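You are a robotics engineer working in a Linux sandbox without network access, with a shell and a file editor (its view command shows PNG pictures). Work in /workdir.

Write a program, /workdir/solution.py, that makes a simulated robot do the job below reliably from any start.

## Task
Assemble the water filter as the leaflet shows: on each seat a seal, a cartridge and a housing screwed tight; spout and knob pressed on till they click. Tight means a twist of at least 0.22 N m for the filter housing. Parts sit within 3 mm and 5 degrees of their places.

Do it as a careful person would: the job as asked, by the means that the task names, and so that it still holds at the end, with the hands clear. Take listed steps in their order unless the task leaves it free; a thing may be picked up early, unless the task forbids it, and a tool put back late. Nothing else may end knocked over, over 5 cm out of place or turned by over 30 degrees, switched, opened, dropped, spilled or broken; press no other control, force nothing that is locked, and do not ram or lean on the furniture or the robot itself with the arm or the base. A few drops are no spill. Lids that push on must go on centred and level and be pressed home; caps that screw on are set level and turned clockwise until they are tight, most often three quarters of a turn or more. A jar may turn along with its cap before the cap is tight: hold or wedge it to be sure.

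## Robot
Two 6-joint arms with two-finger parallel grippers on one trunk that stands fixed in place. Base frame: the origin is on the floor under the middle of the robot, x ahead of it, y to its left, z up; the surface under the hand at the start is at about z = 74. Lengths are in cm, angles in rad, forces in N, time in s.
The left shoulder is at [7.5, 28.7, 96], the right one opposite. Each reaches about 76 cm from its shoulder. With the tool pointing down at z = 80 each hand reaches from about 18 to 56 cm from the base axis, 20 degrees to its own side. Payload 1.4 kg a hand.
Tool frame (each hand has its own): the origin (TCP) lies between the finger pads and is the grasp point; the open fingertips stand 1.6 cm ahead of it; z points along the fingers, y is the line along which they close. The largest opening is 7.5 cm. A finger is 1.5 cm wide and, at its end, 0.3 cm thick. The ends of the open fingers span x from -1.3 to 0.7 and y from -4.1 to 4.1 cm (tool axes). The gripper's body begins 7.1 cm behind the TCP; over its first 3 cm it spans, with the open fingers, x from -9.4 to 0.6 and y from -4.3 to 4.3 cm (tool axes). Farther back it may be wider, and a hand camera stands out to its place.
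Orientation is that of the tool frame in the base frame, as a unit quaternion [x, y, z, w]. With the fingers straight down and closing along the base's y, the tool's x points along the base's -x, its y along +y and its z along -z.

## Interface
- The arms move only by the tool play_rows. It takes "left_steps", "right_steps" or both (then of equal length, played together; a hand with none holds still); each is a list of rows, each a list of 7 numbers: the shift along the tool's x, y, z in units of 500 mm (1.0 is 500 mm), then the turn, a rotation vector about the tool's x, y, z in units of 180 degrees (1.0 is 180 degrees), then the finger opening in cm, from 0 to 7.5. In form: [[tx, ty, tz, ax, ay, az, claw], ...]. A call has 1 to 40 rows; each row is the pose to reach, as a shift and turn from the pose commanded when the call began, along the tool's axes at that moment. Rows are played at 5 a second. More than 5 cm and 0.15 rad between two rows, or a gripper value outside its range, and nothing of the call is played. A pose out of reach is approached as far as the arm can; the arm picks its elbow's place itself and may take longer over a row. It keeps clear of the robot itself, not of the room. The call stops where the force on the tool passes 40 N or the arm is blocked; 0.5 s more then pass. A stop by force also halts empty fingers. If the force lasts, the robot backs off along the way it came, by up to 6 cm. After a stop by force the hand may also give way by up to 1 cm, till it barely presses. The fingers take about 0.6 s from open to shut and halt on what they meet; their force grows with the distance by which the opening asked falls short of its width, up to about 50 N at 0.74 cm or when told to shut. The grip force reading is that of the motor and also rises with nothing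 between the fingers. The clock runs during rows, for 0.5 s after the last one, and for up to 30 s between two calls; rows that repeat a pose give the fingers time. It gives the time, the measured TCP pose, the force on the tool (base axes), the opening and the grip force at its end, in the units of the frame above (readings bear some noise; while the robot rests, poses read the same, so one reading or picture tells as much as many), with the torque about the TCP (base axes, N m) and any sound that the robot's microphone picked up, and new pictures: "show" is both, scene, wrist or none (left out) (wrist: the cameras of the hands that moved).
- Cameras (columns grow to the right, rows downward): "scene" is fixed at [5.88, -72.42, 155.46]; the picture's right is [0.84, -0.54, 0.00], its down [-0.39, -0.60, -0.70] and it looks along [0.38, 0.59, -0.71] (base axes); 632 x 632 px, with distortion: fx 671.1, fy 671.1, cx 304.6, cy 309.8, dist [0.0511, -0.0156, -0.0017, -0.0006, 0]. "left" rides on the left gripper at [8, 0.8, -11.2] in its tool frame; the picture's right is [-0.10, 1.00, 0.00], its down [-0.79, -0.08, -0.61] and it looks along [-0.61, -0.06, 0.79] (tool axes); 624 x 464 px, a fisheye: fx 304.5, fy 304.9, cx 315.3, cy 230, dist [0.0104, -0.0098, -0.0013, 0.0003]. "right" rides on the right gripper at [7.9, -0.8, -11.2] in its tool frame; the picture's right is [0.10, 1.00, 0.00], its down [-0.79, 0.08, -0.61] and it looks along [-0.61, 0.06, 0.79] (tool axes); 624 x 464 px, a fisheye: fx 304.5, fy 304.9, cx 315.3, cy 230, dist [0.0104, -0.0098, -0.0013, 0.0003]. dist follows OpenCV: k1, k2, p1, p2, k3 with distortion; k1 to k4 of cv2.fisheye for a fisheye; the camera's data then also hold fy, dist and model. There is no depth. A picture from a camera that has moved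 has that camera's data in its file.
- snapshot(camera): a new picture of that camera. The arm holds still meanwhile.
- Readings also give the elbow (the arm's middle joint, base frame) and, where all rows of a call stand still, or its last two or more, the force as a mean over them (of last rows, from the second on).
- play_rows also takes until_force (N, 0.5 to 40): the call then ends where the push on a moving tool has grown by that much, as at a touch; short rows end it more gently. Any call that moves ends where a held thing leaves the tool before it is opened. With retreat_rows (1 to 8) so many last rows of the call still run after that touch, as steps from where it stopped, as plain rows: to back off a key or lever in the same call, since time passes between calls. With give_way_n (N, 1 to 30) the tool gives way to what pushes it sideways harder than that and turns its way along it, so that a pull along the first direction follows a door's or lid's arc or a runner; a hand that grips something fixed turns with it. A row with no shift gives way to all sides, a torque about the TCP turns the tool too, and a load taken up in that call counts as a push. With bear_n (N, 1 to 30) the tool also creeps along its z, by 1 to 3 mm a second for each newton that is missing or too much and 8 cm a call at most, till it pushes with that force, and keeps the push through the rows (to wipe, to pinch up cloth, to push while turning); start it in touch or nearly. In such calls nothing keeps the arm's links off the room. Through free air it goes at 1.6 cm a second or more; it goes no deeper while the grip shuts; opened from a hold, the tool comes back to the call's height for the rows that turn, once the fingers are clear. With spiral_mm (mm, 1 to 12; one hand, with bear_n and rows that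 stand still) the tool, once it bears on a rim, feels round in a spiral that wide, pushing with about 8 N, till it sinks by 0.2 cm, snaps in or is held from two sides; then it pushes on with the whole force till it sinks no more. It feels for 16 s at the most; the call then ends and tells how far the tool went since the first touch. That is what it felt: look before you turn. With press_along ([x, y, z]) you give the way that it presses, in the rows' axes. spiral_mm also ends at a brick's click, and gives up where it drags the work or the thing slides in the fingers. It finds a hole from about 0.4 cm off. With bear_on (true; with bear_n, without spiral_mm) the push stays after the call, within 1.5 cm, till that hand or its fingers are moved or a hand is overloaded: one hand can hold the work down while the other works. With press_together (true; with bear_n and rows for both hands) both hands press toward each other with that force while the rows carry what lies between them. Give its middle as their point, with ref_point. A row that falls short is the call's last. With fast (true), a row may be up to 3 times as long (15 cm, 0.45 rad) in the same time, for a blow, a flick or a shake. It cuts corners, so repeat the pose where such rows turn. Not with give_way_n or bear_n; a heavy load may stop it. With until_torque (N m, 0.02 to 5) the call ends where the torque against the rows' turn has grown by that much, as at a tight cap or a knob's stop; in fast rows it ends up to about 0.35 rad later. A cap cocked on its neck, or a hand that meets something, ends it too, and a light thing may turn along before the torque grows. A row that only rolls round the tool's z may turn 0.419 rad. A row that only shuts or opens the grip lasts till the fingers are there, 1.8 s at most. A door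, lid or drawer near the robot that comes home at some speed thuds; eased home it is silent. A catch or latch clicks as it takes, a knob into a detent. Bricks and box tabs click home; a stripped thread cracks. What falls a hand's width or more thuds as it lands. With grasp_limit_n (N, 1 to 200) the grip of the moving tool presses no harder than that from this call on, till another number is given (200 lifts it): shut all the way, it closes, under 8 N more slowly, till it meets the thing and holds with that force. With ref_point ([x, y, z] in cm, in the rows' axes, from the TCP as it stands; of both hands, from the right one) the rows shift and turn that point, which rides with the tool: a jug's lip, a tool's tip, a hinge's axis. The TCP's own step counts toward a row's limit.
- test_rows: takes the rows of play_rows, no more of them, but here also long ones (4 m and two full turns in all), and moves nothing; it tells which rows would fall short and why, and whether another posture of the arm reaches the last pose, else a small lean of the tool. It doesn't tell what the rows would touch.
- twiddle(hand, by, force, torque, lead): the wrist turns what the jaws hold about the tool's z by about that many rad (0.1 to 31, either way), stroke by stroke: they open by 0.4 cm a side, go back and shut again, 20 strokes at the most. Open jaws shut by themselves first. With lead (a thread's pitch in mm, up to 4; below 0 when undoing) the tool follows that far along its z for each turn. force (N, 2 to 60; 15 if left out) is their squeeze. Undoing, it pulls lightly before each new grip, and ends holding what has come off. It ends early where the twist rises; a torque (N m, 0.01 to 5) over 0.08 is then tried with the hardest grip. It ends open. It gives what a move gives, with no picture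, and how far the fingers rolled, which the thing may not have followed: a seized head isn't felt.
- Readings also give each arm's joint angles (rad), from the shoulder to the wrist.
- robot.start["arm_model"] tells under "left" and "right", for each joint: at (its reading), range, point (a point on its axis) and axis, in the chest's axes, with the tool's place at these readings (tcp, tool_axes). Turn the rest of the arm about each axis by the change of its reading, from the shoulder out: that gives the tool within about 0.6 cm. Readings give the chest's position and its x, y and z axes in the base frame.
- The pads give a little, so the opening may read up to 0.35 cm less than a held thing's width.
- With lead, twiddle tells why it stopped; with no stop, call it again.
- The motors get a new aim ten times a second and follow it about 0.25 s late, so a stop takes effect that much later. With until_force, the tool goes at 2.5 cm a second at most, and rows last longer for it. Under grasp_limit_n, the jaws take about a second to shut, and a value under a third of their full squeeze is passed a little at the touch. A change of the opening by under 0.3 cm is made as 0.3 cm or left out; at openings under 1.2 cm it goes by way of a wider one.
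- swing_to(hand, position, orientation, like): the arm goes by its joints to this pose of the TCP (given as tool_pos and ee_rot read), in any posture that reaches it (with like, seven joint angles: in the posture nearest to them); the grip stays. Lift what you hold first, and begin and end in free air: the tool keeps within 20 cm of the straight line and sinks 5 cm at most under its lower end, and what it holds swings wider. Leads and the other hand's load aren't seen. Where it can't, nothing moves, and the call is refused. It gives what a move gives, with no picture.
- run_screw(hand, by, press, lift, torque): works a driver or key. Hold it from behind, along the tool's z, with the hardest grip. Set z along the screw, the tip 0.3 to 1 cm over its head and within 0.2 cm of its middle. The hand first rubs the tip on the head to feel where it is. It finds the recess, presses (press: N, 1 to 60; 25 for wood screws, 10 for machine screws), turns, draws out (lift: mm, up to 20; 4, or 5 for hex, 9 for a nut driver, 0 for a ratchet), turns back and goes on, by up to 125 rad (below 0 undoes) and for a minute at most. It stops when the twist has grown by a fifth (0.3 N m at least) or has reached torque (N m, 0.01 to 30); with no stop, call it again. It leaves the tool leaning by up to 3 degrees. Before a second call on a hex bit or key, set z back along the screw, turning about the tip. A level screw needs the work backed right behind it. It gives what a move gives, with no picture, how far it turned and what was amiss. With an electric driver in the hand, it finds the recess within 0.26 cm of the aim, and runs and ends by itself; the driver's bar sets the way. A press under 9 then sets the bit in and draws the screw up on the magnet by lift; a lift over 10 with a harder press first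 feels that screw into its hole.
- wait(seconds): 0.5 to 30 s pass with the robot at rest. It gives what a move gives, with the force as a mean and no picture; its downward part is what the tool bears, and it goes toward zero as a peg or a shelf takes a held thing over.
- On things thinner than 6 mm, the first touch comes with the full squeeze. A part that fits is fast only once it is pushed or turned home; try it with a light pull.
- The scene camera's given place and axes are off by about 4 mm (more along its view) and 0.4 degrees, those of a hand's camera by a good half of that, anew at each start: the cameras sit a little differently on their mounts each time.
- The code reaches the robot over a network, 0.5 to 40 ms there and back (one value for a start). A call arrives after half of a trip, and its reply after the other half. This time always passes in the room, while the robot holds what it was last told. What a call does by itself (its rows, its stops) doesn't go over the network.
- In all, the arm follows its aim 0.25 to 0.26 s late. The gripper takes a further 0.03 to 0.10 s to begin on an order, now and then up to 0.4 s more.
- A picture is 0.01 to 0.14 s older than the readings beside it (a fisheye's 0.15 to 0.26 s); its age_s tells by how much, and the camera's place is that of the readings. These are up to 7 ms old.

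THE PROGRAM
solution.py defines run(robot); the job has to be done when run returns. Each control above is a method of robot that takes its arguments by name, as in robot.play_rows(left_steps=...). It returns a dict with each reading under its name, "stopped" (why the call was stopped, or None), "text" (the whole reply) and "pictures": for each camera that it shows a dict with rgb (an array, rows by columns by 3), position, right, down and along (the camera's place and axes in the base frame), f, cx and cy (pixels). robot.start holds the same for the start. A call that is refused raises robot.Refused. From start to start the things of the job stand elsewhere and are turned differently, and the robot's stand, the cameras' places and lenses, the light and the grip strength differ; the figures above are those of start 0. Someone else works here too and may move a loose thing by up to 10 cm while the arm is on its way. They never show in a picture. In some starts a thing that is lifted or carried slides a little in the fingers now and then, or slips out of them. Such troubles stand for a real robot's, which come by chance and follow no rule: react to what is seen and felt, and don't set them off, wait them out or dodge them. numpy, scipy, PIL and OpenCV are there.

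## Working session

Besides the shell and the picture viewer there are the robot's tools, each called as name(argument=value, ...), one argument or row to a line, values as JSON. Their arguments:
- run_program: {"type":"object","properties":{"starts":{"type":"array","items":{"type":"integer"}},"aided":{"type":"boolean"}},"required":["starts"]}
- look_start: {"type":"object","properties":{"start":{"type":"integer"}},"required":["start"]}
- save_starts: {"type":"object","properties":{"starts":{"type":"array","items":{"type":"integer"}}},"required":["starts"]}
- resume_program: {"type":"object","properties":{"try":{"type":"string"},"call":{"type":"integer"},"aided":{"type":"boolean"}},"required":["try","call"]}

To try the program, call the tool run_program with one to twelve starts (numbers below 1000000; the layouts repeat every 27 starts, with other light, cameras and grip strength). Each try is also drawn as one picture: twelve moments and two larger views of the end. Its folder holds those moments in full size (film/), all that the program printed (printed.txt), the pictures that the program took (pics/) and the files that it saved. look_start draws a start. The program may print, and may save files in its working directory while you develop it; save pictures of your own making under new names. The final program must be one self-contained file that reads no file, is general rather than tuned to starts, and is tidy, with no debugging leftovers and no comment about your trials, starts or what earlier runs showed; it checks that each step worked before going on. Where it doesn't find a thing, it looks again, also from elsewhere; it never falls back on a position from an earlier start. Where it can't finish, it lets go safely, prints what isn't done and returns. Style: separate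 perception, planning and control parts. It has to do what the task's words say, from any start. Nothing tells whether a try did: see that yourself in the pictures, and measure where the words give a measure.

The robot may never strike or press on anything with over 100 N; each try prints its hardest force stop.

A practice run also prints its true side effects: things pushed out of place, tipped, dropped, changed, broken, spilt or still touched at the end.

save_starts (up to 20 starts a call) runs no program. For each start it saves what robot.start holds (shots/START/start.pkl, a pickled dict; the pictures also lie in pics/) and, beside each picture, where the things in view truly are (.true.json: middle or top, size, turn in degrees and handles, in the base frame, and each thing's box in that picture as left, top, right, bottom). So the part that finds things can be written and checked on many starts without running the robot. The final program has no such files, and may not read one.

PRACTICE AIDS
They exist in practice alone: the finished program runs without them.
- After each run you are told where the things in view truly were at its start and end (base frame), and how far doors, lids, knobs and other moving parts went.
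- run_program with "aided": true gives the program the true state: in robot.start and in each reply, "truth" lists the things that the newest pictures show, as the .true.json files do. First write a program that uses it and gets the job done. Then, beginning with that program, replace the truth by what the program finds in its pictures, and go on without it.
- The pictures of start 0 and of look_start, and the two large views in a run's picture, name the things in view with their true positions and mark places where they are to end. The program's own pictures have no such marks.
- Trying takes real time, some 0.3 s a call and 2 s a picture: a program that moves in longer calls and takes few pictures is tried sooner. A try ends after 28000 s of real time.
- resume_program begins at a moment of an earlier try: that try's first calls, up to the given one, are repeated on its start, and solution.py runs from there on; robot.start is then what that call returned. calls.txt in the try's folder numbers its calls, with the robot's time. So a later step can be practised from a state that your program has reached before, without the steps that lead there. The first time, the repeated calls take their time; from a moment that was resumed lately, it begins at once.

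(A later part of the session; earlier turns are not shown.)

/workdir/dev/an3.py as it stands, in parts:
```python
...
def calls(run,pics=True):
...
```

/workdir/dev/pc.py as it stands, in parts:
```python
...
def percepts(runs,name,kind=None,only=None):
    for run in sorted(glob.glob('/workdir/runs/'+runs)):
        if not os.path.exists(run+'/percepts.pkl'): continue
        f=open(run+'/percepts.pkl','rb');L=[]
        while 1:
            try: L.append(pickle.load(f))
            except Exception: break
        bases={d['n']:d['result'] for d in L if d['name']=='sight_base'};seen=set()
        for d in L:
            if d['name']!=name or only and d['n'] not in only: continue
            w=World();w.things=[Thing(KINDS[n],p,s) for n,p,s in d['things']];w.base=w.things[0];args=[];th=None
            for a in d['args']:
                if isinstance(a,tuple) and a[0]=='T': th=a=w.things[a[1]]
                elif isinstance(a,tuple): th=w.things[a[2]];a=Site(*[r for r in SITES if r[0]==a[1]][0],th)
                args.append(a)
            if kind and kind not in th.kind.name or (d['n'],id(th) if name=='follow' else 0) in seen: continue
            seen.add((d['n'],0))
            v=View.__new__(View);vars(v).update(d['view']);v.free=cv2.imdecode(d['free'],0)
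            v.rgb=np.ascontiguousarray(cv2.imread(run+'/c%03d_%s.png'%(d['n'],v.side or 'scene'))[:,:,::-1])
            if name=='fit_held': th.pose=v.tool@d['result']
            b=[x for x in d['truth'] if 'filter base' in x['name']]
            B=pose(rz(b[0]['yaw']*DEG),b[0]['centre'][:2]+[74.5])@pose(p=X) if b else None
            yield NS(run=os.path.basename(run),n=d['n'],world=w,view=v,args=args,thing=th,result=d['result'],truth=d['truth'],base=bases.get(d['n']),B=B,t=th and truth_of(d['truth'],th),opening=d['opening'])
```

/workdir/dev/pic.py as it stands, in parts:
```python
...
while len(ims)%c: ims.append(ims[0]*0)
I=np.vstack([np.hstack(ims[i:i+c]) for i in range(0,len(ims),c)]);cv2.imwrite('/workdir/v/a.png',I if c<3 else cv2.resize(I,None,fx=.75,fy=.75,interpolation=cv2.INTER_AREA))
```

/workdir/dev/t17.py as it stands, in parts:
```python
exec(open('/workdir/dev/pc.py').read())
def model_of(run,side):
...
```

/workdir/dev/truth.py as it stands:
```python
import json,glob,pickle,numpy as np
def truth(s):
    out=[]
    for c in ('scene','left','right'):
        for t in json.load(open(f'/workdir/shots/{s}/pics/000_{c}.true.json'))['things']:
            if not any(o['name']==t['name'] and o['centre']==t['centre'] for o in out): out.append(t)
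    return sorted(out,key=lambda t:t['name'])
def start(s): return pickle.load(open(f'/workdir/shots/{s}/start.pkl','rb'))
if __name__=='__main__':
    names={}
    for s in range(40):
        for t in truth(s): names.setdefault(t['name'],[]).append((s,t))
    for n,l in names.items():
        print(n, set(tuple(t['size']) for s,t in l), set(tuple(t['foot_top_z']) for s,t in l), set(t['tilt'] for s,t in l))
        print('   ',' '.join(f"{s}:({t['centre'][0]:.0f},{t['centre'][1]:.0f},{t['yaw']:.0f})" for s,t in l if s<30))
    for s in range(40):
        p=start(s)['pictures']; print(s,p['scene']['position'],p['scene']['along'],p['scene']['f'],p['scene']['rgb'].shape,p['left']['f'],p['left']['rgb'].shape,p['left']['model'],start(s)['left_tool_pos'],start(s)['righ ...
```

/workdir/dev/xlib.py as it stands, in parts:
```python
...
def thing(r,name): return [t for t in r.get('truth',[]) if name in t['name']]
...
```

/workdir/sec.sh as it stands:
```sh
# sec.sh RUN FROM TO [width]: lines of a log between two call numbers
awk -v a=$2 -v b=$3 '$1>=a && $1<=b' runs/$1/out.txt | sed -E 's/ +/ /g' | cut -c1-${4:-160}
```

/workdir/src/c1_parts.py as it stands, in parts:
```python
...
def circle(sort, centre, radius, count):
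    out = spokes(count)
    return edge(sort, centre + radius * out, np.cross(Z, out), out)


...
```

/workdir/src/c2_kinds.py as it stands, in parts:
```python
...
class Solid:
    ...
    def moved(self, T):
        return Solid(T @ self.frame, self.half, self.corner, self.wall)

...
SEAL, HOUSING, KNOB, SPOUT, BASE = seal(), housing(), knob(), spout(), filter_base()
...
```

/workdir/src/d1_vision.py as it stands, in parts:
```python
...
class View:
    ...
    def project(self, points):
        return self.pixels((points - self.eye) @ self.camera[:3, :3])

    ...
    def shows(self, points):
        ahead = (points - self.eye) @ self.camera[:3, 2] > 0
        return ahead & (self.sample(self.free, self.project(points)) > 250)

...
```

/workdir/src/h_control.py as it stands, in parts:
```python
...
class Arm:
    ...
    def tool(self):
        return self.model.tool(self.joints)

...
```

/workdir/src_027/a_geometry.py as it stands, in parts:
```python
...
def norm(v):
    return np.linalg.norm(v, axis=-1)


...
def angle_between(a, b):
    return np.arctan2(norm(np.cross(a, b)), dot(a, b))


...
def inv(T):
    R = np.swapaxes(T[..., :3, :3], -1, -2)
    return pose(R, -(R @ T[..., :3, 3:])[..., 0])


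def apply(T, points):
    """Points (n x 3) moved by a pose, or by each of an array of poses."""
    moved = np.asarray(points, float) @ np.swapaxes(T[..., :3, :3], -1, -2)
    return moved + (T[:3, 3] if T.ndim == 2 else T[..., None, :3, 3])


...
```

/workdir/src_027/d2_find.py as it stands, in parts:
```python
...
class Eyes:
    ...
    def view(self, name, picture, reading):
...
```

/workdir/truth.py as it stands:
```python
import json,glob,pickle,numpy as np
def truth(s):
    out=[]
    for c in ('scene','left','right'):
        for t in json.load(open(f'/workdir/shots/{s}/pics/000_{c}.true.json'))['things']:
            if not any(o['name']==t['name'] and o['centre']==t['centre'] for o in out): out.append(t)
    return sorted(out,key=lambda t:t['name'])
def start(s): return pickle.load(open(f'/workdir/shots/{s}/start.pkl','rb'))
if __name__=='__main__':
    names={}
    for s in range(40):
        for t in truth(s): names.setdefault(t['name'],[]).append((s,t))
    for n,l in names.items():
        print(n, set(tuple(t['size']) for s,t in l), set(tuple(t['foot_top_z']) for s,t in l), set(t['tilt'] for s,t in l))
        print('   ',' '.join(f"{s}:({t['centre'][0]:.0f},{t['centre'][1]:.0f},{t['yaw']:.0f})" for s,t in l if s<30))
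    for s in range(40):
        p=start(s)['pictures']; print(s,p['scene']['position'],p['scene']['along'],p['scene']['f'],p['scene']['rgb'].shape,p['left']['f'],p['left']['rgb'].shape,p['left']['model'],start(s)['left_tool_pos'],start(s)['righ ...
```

```bash
cd /workdir && cat > dev/ov.py <<'E'
# ov.py NAME KIND run:n ... : zoomed overlays; green = result, red = argument (guess)
exec(open('/workdir/dev/pc.py').read())
name,kind=sys.argv[1:3];ims=[];H=int(os.environ.get('H',60));S=int(os.environ.get('S',360))
for a in sys.argv[3:]:
    run,n=a.split(':');run=run if '_' in run else os.environ.get('R','030')+'_start'+run
    d=next(percepts(run,name,kind,[int(n)]));v=d.view;K=d.thing.kind
    if name=='fit_held': Ts=[v.tool@d.args[1],v.tool@d.result]
    elif name=='follow': Ts=[d.thing.pose,d.result]
    else: Ts=[d.args[1]@inv(d.world.base.pose)@d.thing.pose,None if d.result is None else d.args[1]@d.result]
    c=v.project(apply(Ts[0],K.centre));k=S/(2*H);M=np.array([[k,0,-(c[0]-H)*k],[0,k,-(c[1]-H)*k]])
    I=cv2.warpAffine(v.rgb[:,:,::-1],M,(S,S),flags=cv2.INTER_CUBIC);I=np.uint8(255*(I/255.)**0.7)
    for T,col in zip(Ts,((0,0,255),(0,255,0))):
        if T is None: continue
        P=K.outline(apply(inv(T),v.eye)).moved(T).points
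        for x,y in v.project(P)[v.shows(P)]@M[:,:2].T+M[:,2]: cv2.circle(I,(int(x),int(y)),1,col,-1)
    cv2.putText(I,a,(5,20),0,.6,(0,255,255),2);ims.append(I)
c=min(len(ims),int(os.environ.get('C',4)))
while len(ims)%c: ims.append(ims[0]*0)
cv2.imwrite('/workdir/v/a.png',np.vstack([np.hstack(ims[i:i+c]) for i in range(0,len(ims),c)]))
E
python3 dev/ov.py fit_held knob 27:323 27:326 27:342 28:328 30:372 30:373 30:375 29:275
```

```text
(no output)
```

View /workdir/v/a.png

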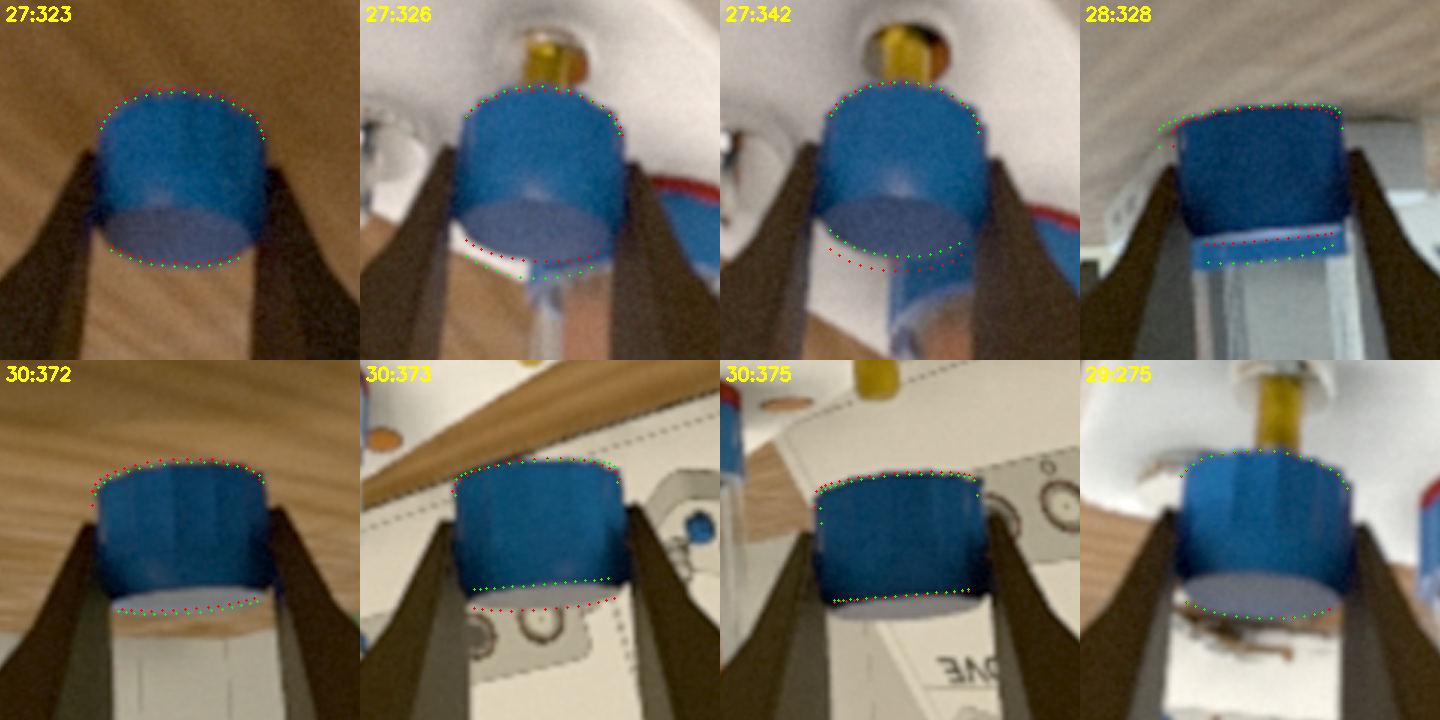

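```bash
cd /workdir && cat > dev/t18.py <<'E'
exec(open('/workdir/dev/pc.py').read())
import collections
S=collections.defaultdict(list)
for run in sorted(glob.glob('/workdir/runs/'+sys.argv[1])):
    run=os.path.basename(run);C=calls(run);rows=[];cur=None
    for d in percepts(run,'fit_held'):
        if 'grasp_limit_n' in C[d.n-1][1]: G=d.args[1];cur=[];rows.append((d.thing.kind,d.n,cur))
        if not d.t or d.base is None or d.B is None or cur is None: continue
        K=d.thing.kind
        if norm(apply(inv(d.B),d.t['centre'])[:2]-[0,0])>22: continue
        true=apply(inv(d.view.tool)@d.base@inv(d.B),d.t['centre'])
        def e(G): return true-apply(G,K.centre), d.t['tilt']-np.degrees(angle_between((d.view.tool@G)[:3,2],d.base[:3,2]))
        cur.append((d.n,e(G),e(d.result)))
    for K,n,cur in rows:
        if not cur: continue
        for _,a,b in cur: S[K.name].append(np.r_[a[0],a[1],b[0],b[1]])
        if max(max(norm(a[0]),abs(a[1])/8) for _,a,b in cur)>0.55 and K is not SEAL: print(run[9:],K.name,' '.join('%d[%.1f %.1f %d|%.1f %.1f %d]'%(n,a[0][0],a[0][2],a[1],b[0][0],b[0][2],b[1]) for n,a,b in cur[:7]))
for k,v in S.items():
    v=np.array(v);print(k,len(v),'median',np.median(v,0),'mad',1.48*np.median(abs(v-np.median(v,0)),0),'max',abs(v).max(0).round(1))
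E
python3 dev/t18.py '030*'
```

```text
27 orange cartridge 60[0.0 -0.7 0|0.0 -0.2 -4] 61[0.1 -0.7 0|0.1 -0.2 4] 62[0.1 -0.7 0|0.1 -0.2 3] 63[0.1 -0.7 0|0.1 -0.2 4]
27 spout 359[0.6 0.0 -1|0.1 -0.0 -4] 360[0.6 0.0 0|0.1 -0.0 -3] 361[0.6 0.0 1|0.0 0.0 5] 362[0.5 0.0 1|0.6 -0.8 5] 363[0.5 -0.0 1|0.5 -0.8 4] 364[0.5 0.1 0|0.5 -0.7 4]
28 housing 129[0.0 -0.6 0|-0.0 -0.7 0] 130[0.1 -0.7 0|-0.1 -0.0 0] 132[0.1 -0.7 0|-0.1 0.0 0] 133[0.1 -0.7 0|-0.0 0.0 0]
32 housing 232[-0.0 0.7 0|-0.1 0.2 0] 235[0.0 0.7 0|0.0 0.1 0]
32 spout 437[0.2 0.3 2|0.0 0.4 2] 438[0.3 0.3 2|0.1 0.5 2] 439[0.3 0.3 2|0.1 0.4 2] 450[0.2 0.3 5|-0.0 0.5 5] 451[0.3 0.5 8|0.1 0.7 8] 452[0.3 0.5 7|0.1 0.5 7]
32 spout 482[-0.0 0.6 -2|0.1 0.9 -2] 483[0.0 0.6 1|0.1 0.7 1] 484[0.0 0.5 1|0.1 0.6 1] 485[0.0 0.6 2|0.2 0.6 2] 486[-0.0 0.5 1|0.2 0.4 1]
35 white cartridge 112[-0.1 0.5 0|-0.2 0.4 0] 113[-0.1 0.5 0|-0.2 0.3 0] 114[-0.2 0.5 0|-0.3 0.3 0] 115[-0.2 0.6 0|-0.2 0.4 0] 116[-0.2 0.6 0|-0.2 0.4 0]
41 spout 345[0.3 0.0 0|0.2 -0.2 0] 346[0.5 -0.1 0|0.3 -0.4 0] 347[0.5 -0.1 0|0.4 -0.5 0]
50 spout 355[-0.2 0.1 4|-0.2 0.1 4] 356[-0.1 0.3 4|-0.2 0.3 4] 357[-0.0 0.2 4|-0.1 0.2 4]
seal 118 median [-0.1   0.07 -0.06 -2.69  0.08  0.01 -0.11  0.12] mad [0.08 0.18 0.13 2.49 0.07 0.08 0.07 0.43] max [0.4 0.4 0.6 9.1 0.3 0.3 0.3 1.2]
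orange cartridge 45 median [ 0.12  0.04 -0.05  0.76  0.04 -0.    0.04  0.9 ] mad [0.11 0.1  0.15 0.61 0.08 0.07 0.08 0.78] max [0.3 0.3 0.7 2.1 0.2 0.2 0.5 7.7]
black cartridge 45 median [-0.07  0.04  0.14 -0.06 -0.13  0.01  0.06  0.52] mad [0.14 0.06 0.33 0.77 0.1  0.04 0.19 0.98] max [0.2 0.2 0.5 1.6 0.3 0.2 0.8 6.6]
white cartridge 39 median [-0.04  0.03  0.16 -0.03 -0.13  0.01 -0.01  0.03] mad [0.25 0.06 0.33 0.55 0.13 0.05 0.29 0.74] max [0.4 0.1 0.6 1.  0.3 0.2 0.4 9.7]
housing 127 median [-0.   -0.03  0.03  0.53 -0.04 -0.01  0.02  0.55] mad [0.1  0.07 0.2  0.52 0.06 0.09 0.14 0.52] max [0.4 0.3 0.7 3.4 0.3 0.3 0.8 3.4]
knob 49 median [-0.05  0.01  0.07  0.23  0.   -0.02  0.01  0.67] mad [0.08 0.06 0.12 0.68 0.19 0.06 0.26 1.32] max [ 0.3  0.1  0.5  1.6  0.7  0.1  1.4 11.7]
spout 44 median [ 0.1  -0.05  0.08  1.62  0.07 -0.06  0.15  1.82] mad [0.32 0.08 0.19 1.27 0.2  0.11 0.33 1.66] max [ 0.6  0.3  0.6  8.7  0.6  0.3  0.9 10.8]
```

```bash
cd /workdir && cat > ff.sh <<'E'
sh sec.sh $1 $2 $3 400 | grep -vE "plan_stroke|plan_leg none|plan_rescue .* none" | sed -E 's/ [0-9.]+\/[0-9.]+ ([0-9.]+\/[0-9.]+ )+held/ held/' | cut -c1-${4:-150} | uniq; echo
E
sh ff.sh 030_start29 148 156; sh ff.sh 030_start29 285 292 | head -16; sh ff.sh 030_start37 12 22 | head -20; sh ff.sh 030_start37 363 373 | head -16;  sh ff.sh 030_start53 282 289 | head -14; sh ff.sh 030_start35 329 356; sh ff.sh 030_start50 329 343
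```

```text
148 sight_base [-0.15 0.39 -0.01] 0.5 0.97/0.57 0.96/0.44 
148 fit_seated [0.01 0. 3.72] tilt [0. 0.] yaw 0 0.53/1.00 0.56/1.00 0.55/1.00 | T [-2.7 0. 3.65] tilt 0 yaw -117 
148 ===== housing on seat 1 t460 cpu19
148 plan_leg right 3.5 [60.9 -34.85 76.54] lean15 o7.4 -> [34.67 -36.83 77.1] lean0 
148 plan_leg right 1.5 [24.68 -22.55 76.49] lean33 o7.4 -> site lean59 
149 pick_up t466
149 follow housing [-0.36 0.16 0.35] 0.90/1.00 
150 follow housing [0.03 0.03 -0.06] 0.84/1.00 
151 !! OUT OF REACH
151 MISHAP the right arm stopped: out of reach
151 let_go lag [0. 0. 0.]
153 plan_leg right 3.5 [60.9 -34.85 76.54] lean15 o7.4 -> [32.67 -36.83 77.1] lean0 
153 plan_leg right 1.9 [24.36 -22.36 76.78] lean40 o6.4 -> site lean52 
155 pick_up t478
155 follow housing [-0.01 -0.02 0.03] 0.90/1.00 
156 follow housing [0.05 0.17 0.21] 0.86/1.00 

285 sight_base [0.06 0.09 0.19] 0.5 0.96/0.78 0.95/0.61 
285 add knob [98.78 34.32 75.86] | T [42.4 -16.8 79.2] tilt 42 yaw -43 
285 review CHANGED [] 
285 MISHAP the knob has left its site
285 MISHAP no knob was found within reach
285 ===== spout t918 cpu32
285 plan_leg right 5.9 [62.74 -10.7 74.85] lean29 o2.4 -> [25.48 -34.62 75.86] lean34 
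287 pick_up t924
287 follow spout [-0.26 0.03 -0.1] 0.58/1.00 
287 MISHAP there is no room for the hand
287 plan_leg right 7.3 [62.48 -10.67 74.75] lean35 o2.4 -> [32.49 -42.44 76.07] lean41 
288 pick_up t928
288 follow spout [0.04 0.01 0.01] 0.58/1.00 
289 follow spout [0.36 -0.07 -0.17] 0.49/0.97 
291 shut w0.76 of 0.78 
292 fit_held [0.04 0.06 -0.34] 10.6 0.40/0.63 0.50/0.55 0.64/0.49 w0.76 
 12 add housing [34.94 -30.93 76.63] | T [35.6 -30.9 76.8] tilt 90 yaw -3 
 12 add housing [49.43 -24.7 76.71] | T [49.7 -24.4 76.8] tilt 90 yaw 89 
 12 add housing [57.39 -30.5 76.53] | T [57.8 -30.3 76.8] tilt 90 yaw -88 
 12 add white cartridge [66.21 10.93 77.69] | T [66.6 11. 77.8] tilt 0 yaw -32 
 12 add black cartridge [65.58 28.34 77.65] | T [66. 28.3 77.8] tilt 0 yaw 111 
 12 add orange cartridge [34.41 23.73 77.66] | T [34.9 23.7 77.8] tilt 0 yaw -1 
 12 add knob [50.17 33.85 74.83] | T [50.6 33.7 74.9] tilt 0 yaw -164 
 12 add seal [37.65 13.81 75.76] | T [38.2 13.9 75.8] tilt 0 yaw -85 
 12 add seal [38.58 5.41 75.82] | T [38.9 5.4 75.8] tilt 0 yaw -85 
 12 add seal [39.28 -3.13 75.83] | T [39.6 -3. 75.8] tilt 0 yaw -85 
 12 add spout [72.65 -21.25 75.9] | T [72.9 -21.2 75.2] tilt 87 yaw -22 
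 12 add seal rest [38.47 5.45 74.65] 
 12 add spout holder [67.08 -20.4 75.69] 
 12 base [52.71 2.82 74.5] -82.1 [5, 5] lacks []
 12 bring_forward
 12 plan_rescue spout right 1.1 [72.65 -21.25 75.9] lean56 o2.4 
 14 sight_base [-0.12 0.17 -0.02] 0.4 0.95/1.00 0.96/0.99 
 14 pick_up t49
 14 follow spout [-0.18 0.1 -0.22] 0.73/1.00 
 15 follow spout [-0.19 0.15 -0.33] 0.61/1.00 
363 ===== spout t1069 cpu24
363 plan_leg right 10.2 [72.27 -21. 75.35] lean44 o2.4 -> [42.59 -31.9 75.59] lean52 
365 pick_up t1074
365 follow spout [0.15 -0.3 -0.14] 0.76/1.00 
366 follow spout [-0.08 0.15 -0.01] 0.47/1.00 
366 MISHAP a pose is beyond the right arm's reach
366 let_go lag [0. 0. 0.]
368 plan_rescue spout right 1.3 [72.33 -21.16 75.21] lean52 o2.4 
369 pick_up t1087
369 follow spout [0.03 0.21 0.] 0.82/1.00 
370 follow spout [0.07 0.37 0.09] 0.64/1.00 
372 shut w0.77 of 0.78 
373 fit_held [-0.02 -0.02 0.18] 0.0 0.49/0.85 0.49/0.49 0.51/0.61 w0.77 
373 MISHAP there is no place to leave the spout

282 ===== spout t948 cpu38
282 plan_leg right 4.6 [51.23 -25.17 75.82] lean30 o2.4 -> site lean62 
284 pick_up t956
284 follow spout [-0.07 0.31 -0.43] 0.79/0.93 
284 MISHAP a pose is beyond the right arm's reach
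284 plan_leg right 9.3 [51.15 -24.86 75.39] lean28 o2.4 -> [41.31 -49.66 75.88] lean34 
285 pick_up t960
285 follow spout [-0.05 0.62 -0.11] 0.68/0.97 
286 follow spout [-0.04 0.19 0.] 0.57/0.99 
288 shut w0.80 of 0.78 
289 fit_held [-1.45 -0.01 -1.51] 12.6 0.31/0.59 0.36/0.58 0.62/0.58 w0.80 
289 MISHAP there is no place to leave the spout

329 ===== spout t1002 cpu30
329 plan_leg right 2.2 [43.69 -21.55 74.97] lean32 o2.4 -> site lean62 
332 pick_up t1011
332 follow spout [-0.12 0.47 0.01] 0.63/0.91 
333 follow spout [-0.28 -0.01 -0.16] 0.63/0.67 
334 MISHAP something is in the way of the right hand
334 let_go lag [0.86 1.91 1.06]
337 plan_leg right 2.9 [43.29 -21.08 74.82] lean27 o2.4 -> site lean62 
338 pick_up t1026
338 follow spout [0.34 -0.24 -0.09] 0.40/0.87 0.68/0.89 
339 follow spout [0.13 0.15 0.09] 0.57/0.71 
340 MISHAP something is in the way of the right hand
340 let_go lag [1.85 1.97 2.26]
343 plan_leg right 3.6 [43.76 -21.17 74.83] lean19 o2.4 -> site lean68 
344 pick_up t1040
344 follow spout [-0.16 -0.15 -0.11] 0.71/0.91 
345 follow spout [0.03 -0.26 -0.14] 0.52/0.73 
346 MISHAP something is in the way of the right hand
346 let_go lag [1.46 1.29 2.44]
349 plan_leg right 7.6 [43.63 -21.59 74.58] lean35 o2.4 -> [47.75 -33.93 75.92] lean24 
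350 review CHANGED [] 
350 plan_leg right 8.1 [43.43 -19.98 74.69] lean13 o2.4 -> [53.48 -32.07 75.92] lean3 
350 pick_up t1055
350 follow spout [0.04 -0.02 0.08] 0.58/0.98 
351 follow spout [-0.02 -0.58 -0.17] 0.45/0.65 0.59/0.63 
353 shut w0.99 of 0.78 
354 fit_held KEPT 0.32/0.49 0.23/0.53 0.20/0.51 w0.99 
354 plan_leg right 4.5 [43.39 -20.55 78.43] lean19 o2.4 -> [53.48 -32.07 75.92] lean3 
355 fit_held [-0.19 -0.03 -0.51] 0.0 0.48/0.49 0.33/0.51 0.47/0.53 w0.99 
355 set_down t1076
356 fit_held [-0.01 -0. 0.] 0.0 0.41/0.52 0.31/0.51 0.50/0.52 w0.99 

329 ===== spout t994 cpu26
329 plan_leg right 4.5 [45.58 -48.55 74.81] lean46 o2.4 -> [32.71 10.19 75.79] lean48 
332 pick_up t1003
332 follow spout [-0.12 -0.19 -0.03] 0.66/1.00 
333 follow spout [1.27 -1.38 -0.01] 0.34/0.92 0.59/0.92 
333 MISHAP the spout has moved
333 plan_leg right 4.7 [46.73 -50.11 74.77] lean47 o2.4 -> [32.71 10.19 75.79] lean48 
334 review CHANGED [] 
334 plan_leg right 4.8 [45.55 -48.84 74.67] lean47 o2.4 -> [32.71 10.19 75.79] lean48 
334 pick_up t1011
334 follow spout [-0.09 0.12 -0.06] 0.69/1.00 
335 follow spout [1.49 -1.56 -0.07] 0.36/0.92 0.42/0.92 
335 MISHAP the spout has moved
335 plan_leg right 5.4 [46.95 -50.28 74.55] lean12 o2.4 -> [31.68 10.9 76.39] lean11 
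336 review CHANGED [] 
336 plan_leg right 5.4 [45.23 -48.76 74.46] lean41 o2.4 -> [32.83 10.38 76.32] lean41 
336 pick_up t1021
336 follow spout [0.01 -0.01 -0.04] 0.74/0.87 
337 follow spout [1.59 -1.19 0.04] 0.35/0.92 0.67/0.90 
337 MISHAP the spout has moved
337 plan_leg right 5.7 [46.84 -49.97 74.46] lean41 o2.4 -> [32.83 10.38 76.32] lean41 
338 review CHANGED [] 
338 plan_leg right 5.8 [45.83 -49.03 74.32] lean41 o2.4 -> [32.83 10.38 76.32] lean41 
338 pick_up t1030
338 follow spout [0.03 -0.01 -0.06] 0.61/1.00 
339 follow spout [0.48 -0.6 0.27] 0.63/0.90 
341 shut w0.78 of 0.78 
342 fit_held [-0.12 -0.02 0.14] 0.0 0.31/0.57 0.37/0.56 0.33/0.53 w0.78 
342 plan_leg right 4.4 [46.06 -49.58 78.23] lean41 o2.4 -> [32.72 10.23 76.34] lean41 
343 fit_held [-0.11 0.02 0.06] 0.0 0.36/0.60 0.46/0.57 0.38/0.50 w0.78 
343 set_down t1048
```

```bash
cd /workdir && H=150 S=400 python3 dev/ov.py follow spout 35:332 35:333 35:345 35:351 50:332 50:333 50:337 53:286
```

```text
(no output)
```

View /workdir/v/a.png

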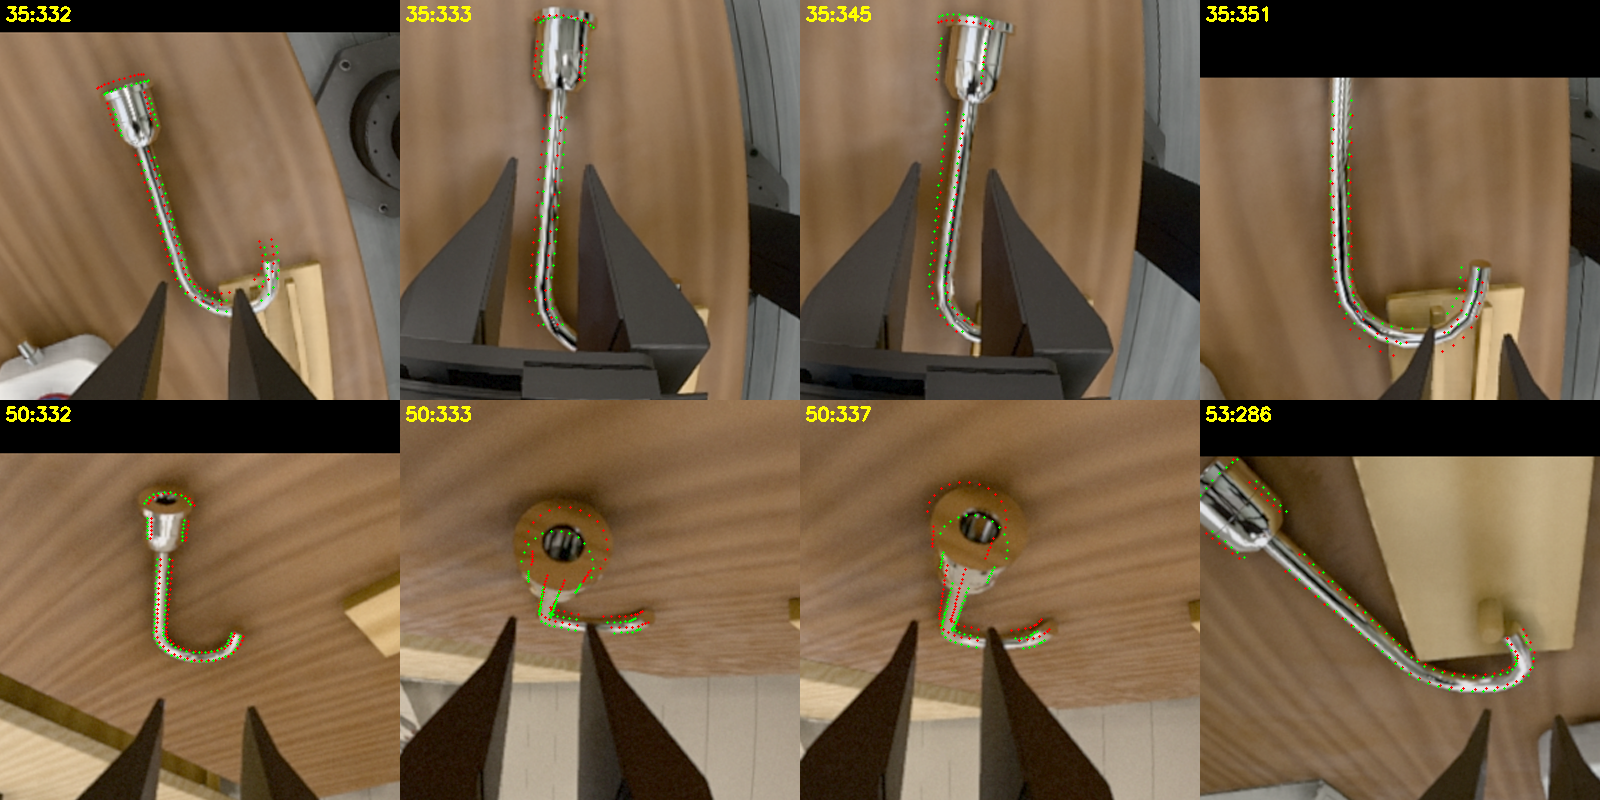

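```bash
cd /workdir && sh ff.sh 030_start35 57 104 | grep -E "fit_seated|plan_touch|MISHAP|let_go|held" | head -24; sh ff.sh 030_start41 37 48; sh ff.sh 030_start34 65 96 | grep -v fit_held; sh ff.sh 030_start41 130 137; sh ff.sh 030_start43 88 91;  sh ff.sh 030_start43 118 146 | grep -v fit_held
```

```text
 57 fit_held [0. 0. 0.01] 0.1 0.95/0.69 w0.44 
 57 sight_base [0.04 0.04 0.17] 0.3 held at [-1.95 5.96 13.67] tilt [-1. -9.] | T [-2.11 5.84 13.64] tilt 9 yaw 98 
 58 fit_held [-0.01 0. 0.01] 0.2 0.95/0.69 w0.44 
 58 fit_held [-0. 0. 0.] 0.0 0.97/0.69 w0.44 
 58 sight_base [-0.06 0.03 0.04] 0.1 0.88/0.63 held at [-2.48 -0.03 6.25] tilt [11. 3.] | T [-2.5 -0. 6.24] tilt 11 yaw 96 
 59 fit_held [0.01 -0.01 -0.02] 0.2 0.92/0.68 w0.44 
 59 sight_base [-0.03 0.03 -0.01] 0.0 0.88/0.62 held at [-2.27 0.14 5.02] tilt [10. 3.] | T [-2.31 0.11 5.04] tilt 10 yaw 95 
 60 fit_held [0.01 -0. -0.01] 0.1 0.96/0.65 w0.44 
 60 sight_base [0.02 -0.08 0.01] 0.1 0.88/0.61 held at [-2.25 0.16 4.72] tilt [10. 3.] | T [-2.31 0.11 4.74] tilt 10 yaw 96 
 61 let_go lag [-0. 0.18 0.04]
 64 fit_seated [0.18 -0.09 3.61] tilt [10. 12.] yaw -165 0.93/0.86 0.93/0.86 0.95/0.88 | T [-2.61 0.09 3.84] tilt 16 yaw 81 
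 64 plan_touch draw 0.7 [0.46 -0.89 -0.] lean38 
 70 fit_seated [0.24 0.03 3.73] tilt [10. 11.] yaw 164 0.93/0.84 0.92/0.84 0.92/0.84 | T [-2.61 0.09 3.84] tilt 16 yaw 81 
 70 plan_touch push 0.6 [-0.54 0.84 0.] lean38 
 75 fit_seated [0.26 -0.05 3.62] tilt [10. 12.] yaw -165 0.95/0.86 0.93/0.86 0.95/0.85 | T [-2.61 0.09 3.84] tilt 16 yaw 81 
 75 plan_touch draw 0.9 [0.46 -0.89 -0.] lean45 
 80 fit_seated [0.25 -0.07 3.61] tilt [9. 11.] yaw -165 0.93/0.86 0.95/0.85 0.96/0.85 | T [-2.61 0.09 3.84] tilt 15 yaw 81 
 80 plan_touch push 0.6 [-0.44 0.9 0.] lean38 
 85 fit_seated [0.26 -0.08 3.6] tilt [9. 12.] yaw -165 0.95/0.86 0.96/0.85 0.96/0.85 | T [-2.61 0.09 3.84] tilt 15 yaw 81 
 85 plan_touch draw 0.7 [0.43 -0.9 -0.] lean38 
 90 fit_seated [0.23 0.03 3.72] tilt [10. 11.] yaw 120 0.91/0.84 0.91/0.84 0.93/0.83 | T [-2.61 0.09 3.84] tilt 15 yaw 81 
 90 plan_touch push 0.6 [-0.53 0.85 0.] lean38 
 95 fit_seated [0.25 -0.07 3.61] tilt [9. 11.] yaw -165 0.95/0.85 0.93/0.86 0.97/0.85 | T [-2.61 0.09 3.84] tilt 15 yaw 81 
 95 plan_touch draw 0.6 [0.44 -0.9 -0.] lean38 
 37 sight_base [-0.25 -0.37 0.03] 0.5 0.98/0.54 0.94/0.50 
 37 fit_seated [0.1 0.05 3.] tilt [-1. 1.] yaw 135 0.81/0.80 0.73/0.80 0.74/0.80 | T [6.1 0.12 3.04] tilt 0 yaw 58 
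 37 ===== seal on seat 2 t114 cpu11
 37 plan_leg left 0.1 [27.86 18.51 75.75] lean10 o1.3 -> site lean14 
 37 plan_leg left 0.1 [27.03 1.57 75.69] lean9 o1.3 -> site lean14 
 39 sight_base [-0.08 -0.42 0.14] 0.7 0.95/0.80 0.91/0.78 
 39 pick_up t118
 39 follow seal [-0.25 -0.5 0.24] 1.00/1.00 
 40 follow seal [-0.02 0.08 -0.01] 1.00/0.90 
 42 MISHAP the left hand missed its grip
 42 let_go lag [-0.07 -0. -0.06]
 44 plan_leg left 0.1 [27.86 18.51 75.75] lean10 o1.3 -> site lean14 
 44 plan_leg left 0.1 [26.76 1.14 75.92] lean10 o1.3 -> site lean14 
 45 sight_base [-0.05 -0.39 0.16] 0.7 0.96/0.75 0.92/0.73 
 45 pick_up t132
 45 follow seal [-0.73 0.55 0.] 1.00/1.00 
 46 follow seal [-0.05 0.05 0.05] 0.99/0.93 
 48 shut w0.55 of 0.47 

 65 sight_base [0.1 -0.19 -0.01] 0.4 0.99/0.48 0.99/0.41 
 65 fit_seated [0.03 0.04 4.58] tilt [-0. 0.] yaw 15 0.88/1.00 0.87/1.00 0.88/1.00 | T [6.1 -0.02 4.65] tilt 0 yaw 158 
 65 ===== black cartridge t197 cpu15
 65 plan_leg left 0.4 [60.9 37.14 77.69] lean30 o5.8 -> site lean29 
 66 pick_up t201
 66 follow black cartridge [-0.05 -0.05 0.08] 0.93/1.00 
 67 follow black cartridge NONE 0.09/1.00 0.09/1.00 | T [52.4 33.7 77.8] tilt 0 yaw 26 
 67 MISHAP the black cartridge is not where it was
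 67 search black cartridge
 68 add black cartridge [53.23 34.06 77.73] | T [52.4 33.7 77.8] tilt 0 yaw 26 
 68 review CHANGED [] 
 68 plan_leg left 0.3 [53.23 34.06 77.73] lean20 o5.8 -> site lean19 
 69 pick_up t211
 69 follow black cartridge [0.07 0.04 -0.02] 1.00/1.00 
 70 follow black cartridge [0.07 -0.16 0.08] 0.90/1.00 
 72 shut w3.71 of 3.7 
 73 plan_leg left 0.0 [53.2 34.02 81.47] lean19 o5.8 -> site lean20 
 74 sight_base [0.08 0.09 0.1] 0.5 held at [-0.67 -6.48 12.77] tilt [19. -6.] | T [0.58 -6.73 12.55] tilt 21 yaw 33 
 74 put_on t228
 75 sight_base [0.05 -0.1 -0.05] 0.1 0.96/0.59 held at [-2.87 0.02 7.82] tilt [0. -0.] | T [-2.8 0.13 7.85] tilt 1 yaw 27 
 76 sight_base [-0.03 -0.04 -0.07] 0.1 0.99/0.60 held at [-2.73 0. 6.55] tilt [0. -0.] | T [-2.7 0.13 6.55] tilt 0 yaw 27 
 77 let_go lag [-0.01 0.03 0.37]
 80 sight_base [0.14 0.08 0.05] 0.4 0.98/0.83 0.98/0.68 
 80 fit_seated [0.04 0. 4.53] tilt [0. 0.] yaw 15 0.81/1.00 0.79/1.00 0.79/1.00 | T [-2.6 0.03 4.65] tilt 0 yaw 27 
 80 ===== housing on seat 2 t243 cpu16
 80 plan_leg left 2.4 [38.68 -18.18 76.49] lean32 o7.4 -> [37.93 30.25 80.45] lean59 
 80 plan_leg right 4.3 [51.13 -18.84 76.56] lean15 o7.4 -> [36. -37.27 77.09] lean14 
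 80 plan_leg right 1.7 [50.21 -30.49 76.48] lean33 o7.4 -> site lean59 
 83 pick_up t252
 83 follow housing [-0.37 -0.03 -0.12] 0.79/1.00 
 84 follow housing [-0.25 0.35 -0.22] 0.85/1.00 
 86 shut w5.48 of 5.54 
 87 plan_leg right 0.9 [49.37 -30.24 79.77] lean40 o7.4 -> site lean59 
 88 sight_base [-0.32 0.25 0.08] 0.3 held at [-0.64 -10.83 13.] tilt [49. 21.] | T [3.64 -9.28 9.75] tilt 69 yaw -94 
 88 put_on t271
 89 sight_base [0.31 0.2 0.5] 0.2 0.89/0.13 held at [-2.48 -0.58 13.35] tilt [-0. 0.] | T [-2.81 -0.67 13.55] tilt 2 yaw -58 
 91 sight_base [-0.06 0.24 -0.38] 1.0 held at [-2.65 0.03 5.4] tilt [-1. -0.] | T [-2.9 0.03 5.35] tilt 2 yaw -59 
 93 !! stopped in row 13 (right hand): the force on the tool passed its limit at 40 N (the readin 
 93 MISHAP the right arm stopped: stopped in row 13 (right hand): the force on the tool passed its limit at 40 N (the readings are from after the stop
 94 plan_leg right 0.9 [56.74 15.33 85.1] lean60 o7.4 -> site lean59 
 95 sight_base [-0.31 0.27 0.08] 0.2 held at [-0.77 -11.16 12.38] tilt [49. 20.] | T [3.43 -9.58 9.15] tilt 68 yaw -94 
 95 put_on t296
 96 sight_base [0.37 0.15 0.48] 0.2 0.97/0.12 held at [-2.54 -0.43 13.59] tilt [-0. 0.] | T [-2.81 -0.57 13.75] tilt 1 yaw -57 

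130 sight_base [-0.05 -0.03 0.08] 0.3 0.98/0.78 0.98/0.64 
130 fit_seated [0.05 0.04 4.48] tilt [0. 0.] yaw 59 0.94/1.00 0.94/1.00 0.96/1.00 | T [-2.6 0.07 4.65] tilt 0 yaw 89 
130 ===== white cartridge t383 cpu16
130 plan_leg left 0.3 [56.35 21.31 77.69] lean19 o5.8 -> site lean19 
131 pick_up t386
131 follow white cartridge [0.02 0.06 0.01] 0.96/1.00 
132 follow white cartridge NONE 0.24/1.00 0.28/1.00 | T [62.5 19.7 77.8] tilt 0 yaw 170 
132 MISHAP the white cartridge is not where it was
132 search white cartridge
133 add white cartridge [63.64 21.77 75.98] | T [62.5 19.7 77.8] tilt 0 yaw 170 
133 review CHANGED [] 
133 plan_rescue white cartridge left 0.5 [63.64 21.77 75.98] lean40 o5.4 
135 follow white cartridge NONE 0.26/1.00 0.34/1.00 | T [62.5 19.7 77.8] tilt 0 yaw 170 
135 review CHANGED ['white cartridge'] 
135 search white cartridge
136 add white cartridge [63.78 21.04 76.02] | T [62.5 19.7 77.8] tilt 0 yaw 170 
136 review CHANGED [] 
136 plan_rescue white cartridge left 0.0 [63.78 21.04 76.02] lean39 o5.4 
136 pick_up t401
136 follow white cartridge [-0.14 -0.15 0.04] 0.51/1.00 0.53/1.00 
137 follow white cartridge NONE 0.41/1.00 0.38/1.00 | T [62.5 19.7 77.8] tilt 0 yaw 170 
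137 MISHAP the white cartridge is not where it was
137 search white cartridge

 88 sight_base [0.09 0.03 0.05] 0.3 0.95/0.76 0.98/0.62 
 88 fit_seated [0.02 0.04 4.53] tilt [-0. 0.] yaw 0 0.91/1.00 0.91/1.00 0.91/1.00 | T [-2.7 0.03 4.65] tilt 0 yaw -116 
 88 ===== white cartridge t259 cpu15
 88 plan_leg left 0.0 [36.24 21.04 77.69] lean0 o5.8 -> site lean0 
 89 sight_base [0.11 -0. 0.03] 0.6 0.96/0.64 0.95/0.52 
 89 pick_up t262
 89 follow white cartridge [0.08 0.1 0.] 0.96/1.00 
 90 follow white cartridge NONE 0.12/1.00 0.07/1.00 | T [30. 23.4 77.8] tilt 0 yaw -114 
 90 MISHAP the white cartridge is not where it was
 90 search white cartridge
 91 sight_base [0.11 -0.01 0.] 0.4 0.98/0.65 0.96/0.50 
 91 add white cartridge [30.55 23.46 77.69] | T [30. 23.4 77.8] tilt 0 yaw -114 
 91 review CHANGED [] 
 91 plan_leg left 0.0 [30.55 23.46 77.69] lean0 o5.8 -> site lean0 

119 shut w5.50 of 5.54 
120 plan_leg right 0.0 [40.01 -33.76 82.85] lean37 o7.4 -> site lean38 
121 sight_base [-0.05 0.21 0.18] 0.6 held at [-0.27 -8.87 12.23] tilt [-3. 8.] | T [-0.44 -8.01 11.95] tilt 8 yaw -75 
121 put_on t366
122 sight_base [-0.12 -0.03 -0.06] 0.0 0.92/0.22 held at [-2.59 -0.05 13.51] tilt [0. 0.] | T [-2.5 0.13 13.25] tilt 1 yaw -74 
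124 sight_base [0.06 0.1 -0.04] 0.2 0.90/0.32 held at [-2.66 0.03 5.77] tilt [0. 0.] | T [-2.7 0.23 5.55] tilt 1 yaw -74 
125 sight_base [-0.03 0.02 0.03] 0.1 0.92/0.33 held at [-2.61 0.13 5.28] tilt [-0. -0.] | T [-2.69 0.33 5.15] tilt 0 yaw -74 
127 slide 24 lag [0.26 0.05 0.58] F [0.5 -0.2 0.8] 
128 let_go lag [0.02 0.01 0.7]
130 -- screw_tight t392
133 sight_base [0.01 -0.1 0.06] 0.2 0.69/0.63 0.97/0.48 
133 fit_seated [-0.05 0.03 5.25] tilt [-0. 0.] yaw 105 0.62/1.00 0.62/1.00 0.62/1.00 | T [-2.79 0.53 4.65] tilt 0 yaw -74 
133 MISHAP the housing sits badly
133 plan_leg right 2.3 [29.93 -22.51 76.79] lean26 o7.4 -> site lean68 
133 plan_leg left 0.1 [46.76 9.05 84.7] lean38 o7.4 -> site lean38 
133 plan_leg right 2.4 [43.68 -17.75 76.66] lean26 o7.4 -> site lean68 
134 sight_base [0.03 -0.11 0.1] 0.3 1.00/0.71 1.00/0.56 
134 pick_up t408
134 follow housing [0.4 0.25 -0.17] 0.68/1.00 
135 follow housing [0.17 -0.41 -0.5] 0.76/0.70 
137 shut w5.54 of 5.54 
138 plan_leg left 0.0 [47.19 9.17 93.83] lean37 o7.4 -> site lean38 
139 sight_base [0.19 0.02 0.16] 0.6 held at [-5.26 -9.34 11.99] tilt [2. 8.] | T [-5.05 -8.63 11.95] tilt 8 yaw 2 
139 put_on t426
140 sight_base [-0.23 -0.13 -0.08] 0.1 1.00/0.17 held at [-2.94 0.29 13.93] tilt [0. -0.] | T [-2.7 0.23 13.75] tilt 0 yaw -70 
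142 sight_base [0.04 0. -0.02] 0.1 0.90/0.17 held at [-2.67 -0.05 5.29] tilt [-0. 0.] | T [-2.6 -0.07 5.25] tilt 0 yaw -70 
144 slide 24 lag [0.04 0.05 0.46] F [0.3 1. 2.1] 
145 let_go lag [0.01 -0. 0.29]
```

```bash
cd /workdir && sh sec.sh 030_start35 64 104 | grep -E "slide" | head -4; python3 - <<'E'
exec(open('/workdir/dev/an3.py').read())
C=calls('030_start35');last=None
for n,(a,kw,r) in enumerate(C):
    for t in r.get('truth') or []:
        if 'sealing' in t['name'] and abs(t['centre'][0]-61)<1.5 and abs(t['centre'][1]+2.8)<1.5 and n>59:
            k=(t['centre'],t['tilt'])
            if k!=last: print(n,round(r['time']),k)
            last=k
C=calls('030_start34')
for n in (91,92,93,94): print(C[n][2]['text'][:700],'\n')
C=calls('030_start41'); print(C[42][2]['left_opening'])
E
H=90 python3 dev/ov.py fit_seated seal 35:64 35:70 35:75 35:95
```

```text
 68 slide 3 lag [0.06 0.03 0.14] F [1.2 0.6 -0.1] 
 73 slide 2 lag [0.08 -0.01 0.05] F [-0.1 -0.4 -0.3] 
 78 slide 3 lag [0.21 0.03 0.29] F [-1.4 -0.9 0.4] 
 83 slide 2 lag [-0.04 0.05 0.06] F [0.1 0. -0.4] 
60 192 ([60.7, -2.7, 79.5], 10)
61 195 ([60.8, -3.2, 79.2], 10)
63 198 ([60.7, -3.0, 78.6], 16)
78 241 ([60.7, -3.0, 78.6], 15)
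186 584 ([60.7, -3.0, 78.5], 15)
204 639 ([60.7, -3.0, 78.5], 14)
211 660 ([60.9, -3.1, 77.8], 0)
225 690 ([60.8, -3.1, 77.9], 0)
226 691 ([60.9, -3.1, 77.8], 0)
time: 282.2
left_tool_pos: [24.39, 44.02, 97.83]
left_ee_rot: [0.007, 1.0, -0.021, -0.019]
left_contact_force: [1.1, -0.5, 0.6]
left_ft_torque: [0.05, 0.01, 0.03]
left_opening: 5.8
left_grip_force: 0.0
left_joint angles: [-0.559, 0.031, 0.0, 1.808, 1.356, 1.555, -0.572]
left_elbow: [8.42, 31.49, 122.4]
right_tool_pos: [56.35, 15.2, 87.97]
right_ee_rot: [-0.338, 0.804, 0.157, 0.464]
right_contact_force: [-0.8, -0.9, -0.7]
right_ft_torque: [-0.05, 0.03, 0.04]
right_opening: 5.48
right_grip_force: 29.0
right_joint angles: [0.738, 1.038, 0.0, 0.981, 0.099, 1.581, -0.065]
right_elbow: [24.3, -13.32, 109.4]
right joints allow a turn about the tool's z of: [2.094, -1.92]
chest position: [-0.0, 0.02 

time: 285.3
left_tool_pos: [24.39, 44.02, 97.83]
left_ee_rot: [0.007, 1.0, -0.021, -0.019]
left_contact_force: [0.1, -0.3, -0.3]
left_ft_torque: [0.03, -0.02, 0.01]
left_opening: 5.8
left_grip_force: 0.0
left_joint angles: [-0.559, 0.031, 0.0, 1.808, 1.356, 1.555, -0.572]
left_elbow: [8.42, 31.49, 122.4]
right_tool_pos: [56.52, 15.18, 87.08]
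right_ee_rot: [-0.333, 0.801, 0.163, 0.469]
right_contact_force: [-0.2, -0.5, -0.7]
right_ft_torque: [-0.03, 0.0, 0.04]
right_opening: 5.48
right_grip_force: 28.4
right_joint angles: [0.735, 1.044, 0.0, 1.019, 0.04, 1.576, -0.056]
right_elbow: [24.39, -13.4, 109.29]
right joints allow a turn about the tool's z of: [2.094, -1.92]
chest position: [-0.0, 0. 

time: 288.4
left_tool_pos: [24.4, 44.03, 97.83]
left_ee_rot: [0.007, 1.0, -0.021, -0.019]
left_contact_force: [0.6, 0.4, 0.2]
left_ft_torque: [-0.05, -0.01, 0.01]
left_opening: 5.8
left_grip_force: 0.1
left_joint angles: [-0.559, 0.031, 0.0, 1.808, 1.356, 1.557, -0.572]
left_elbow: [8.42, 31.49, 122.4]
right_tool_pos: [56.42, 14.89, 86.87]
right_ee_rot: [-0.328, 0.804, 0.161, 0.469]
right_contact_force: [-2.6, -1.7, 1.3]
right_ft_torque: [0.13, -0.34, -0.09]
right_opening: 5.45
right_grip_force: 27.5
right_joint angles: [0.735, 1.035, 0.0, 1.038, 0.03, 1.585, -0.049]
right_elbow: [24.31, -13.41, 109.48]
right joints allow a turn about the tool's z of: [2.094, -1.92]
chest position: [-0.01, 0 

time: 290.8
left_tool_pos: [24.4, 44.03, 97.83]
left_ee_rot: [0.007, 1.0, -0.021, -0.019]
left_contact_force: [0.3, 0.6, 0.5]
left_ft_torque: [-0.04, -0.03, -0.02]
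left_opening: 5.8
left_grip_force: 0.0
left_joint angles: [-0.559, 0.031, 0.0, 1.808, 1.356, 1.557, -0.572]
left_elbow: [8.42, 31.49, 122.4]
right_tool_pos: [56.14, 14.65, 94.88]
right_ee_rot: [-0.333, 0.81, 0.156, 0.456]
right_contact_force: [1.8, 0.0, -1.2]
right_ft_torque: [0.0, -0.01, -0.01]
right_opening: 5.45
right_grip_force: 27.5
right_joint angles: [0.733, 0.983, 0.0, 0.798, 0.354, 1.583, -0.052]
right_elbow: [23.79, -14.01, 110.7]
right joints allow a turn about the tool's z of: [2.094, -1.92]
chest position: [-0.0, 0.02 

0.0
```

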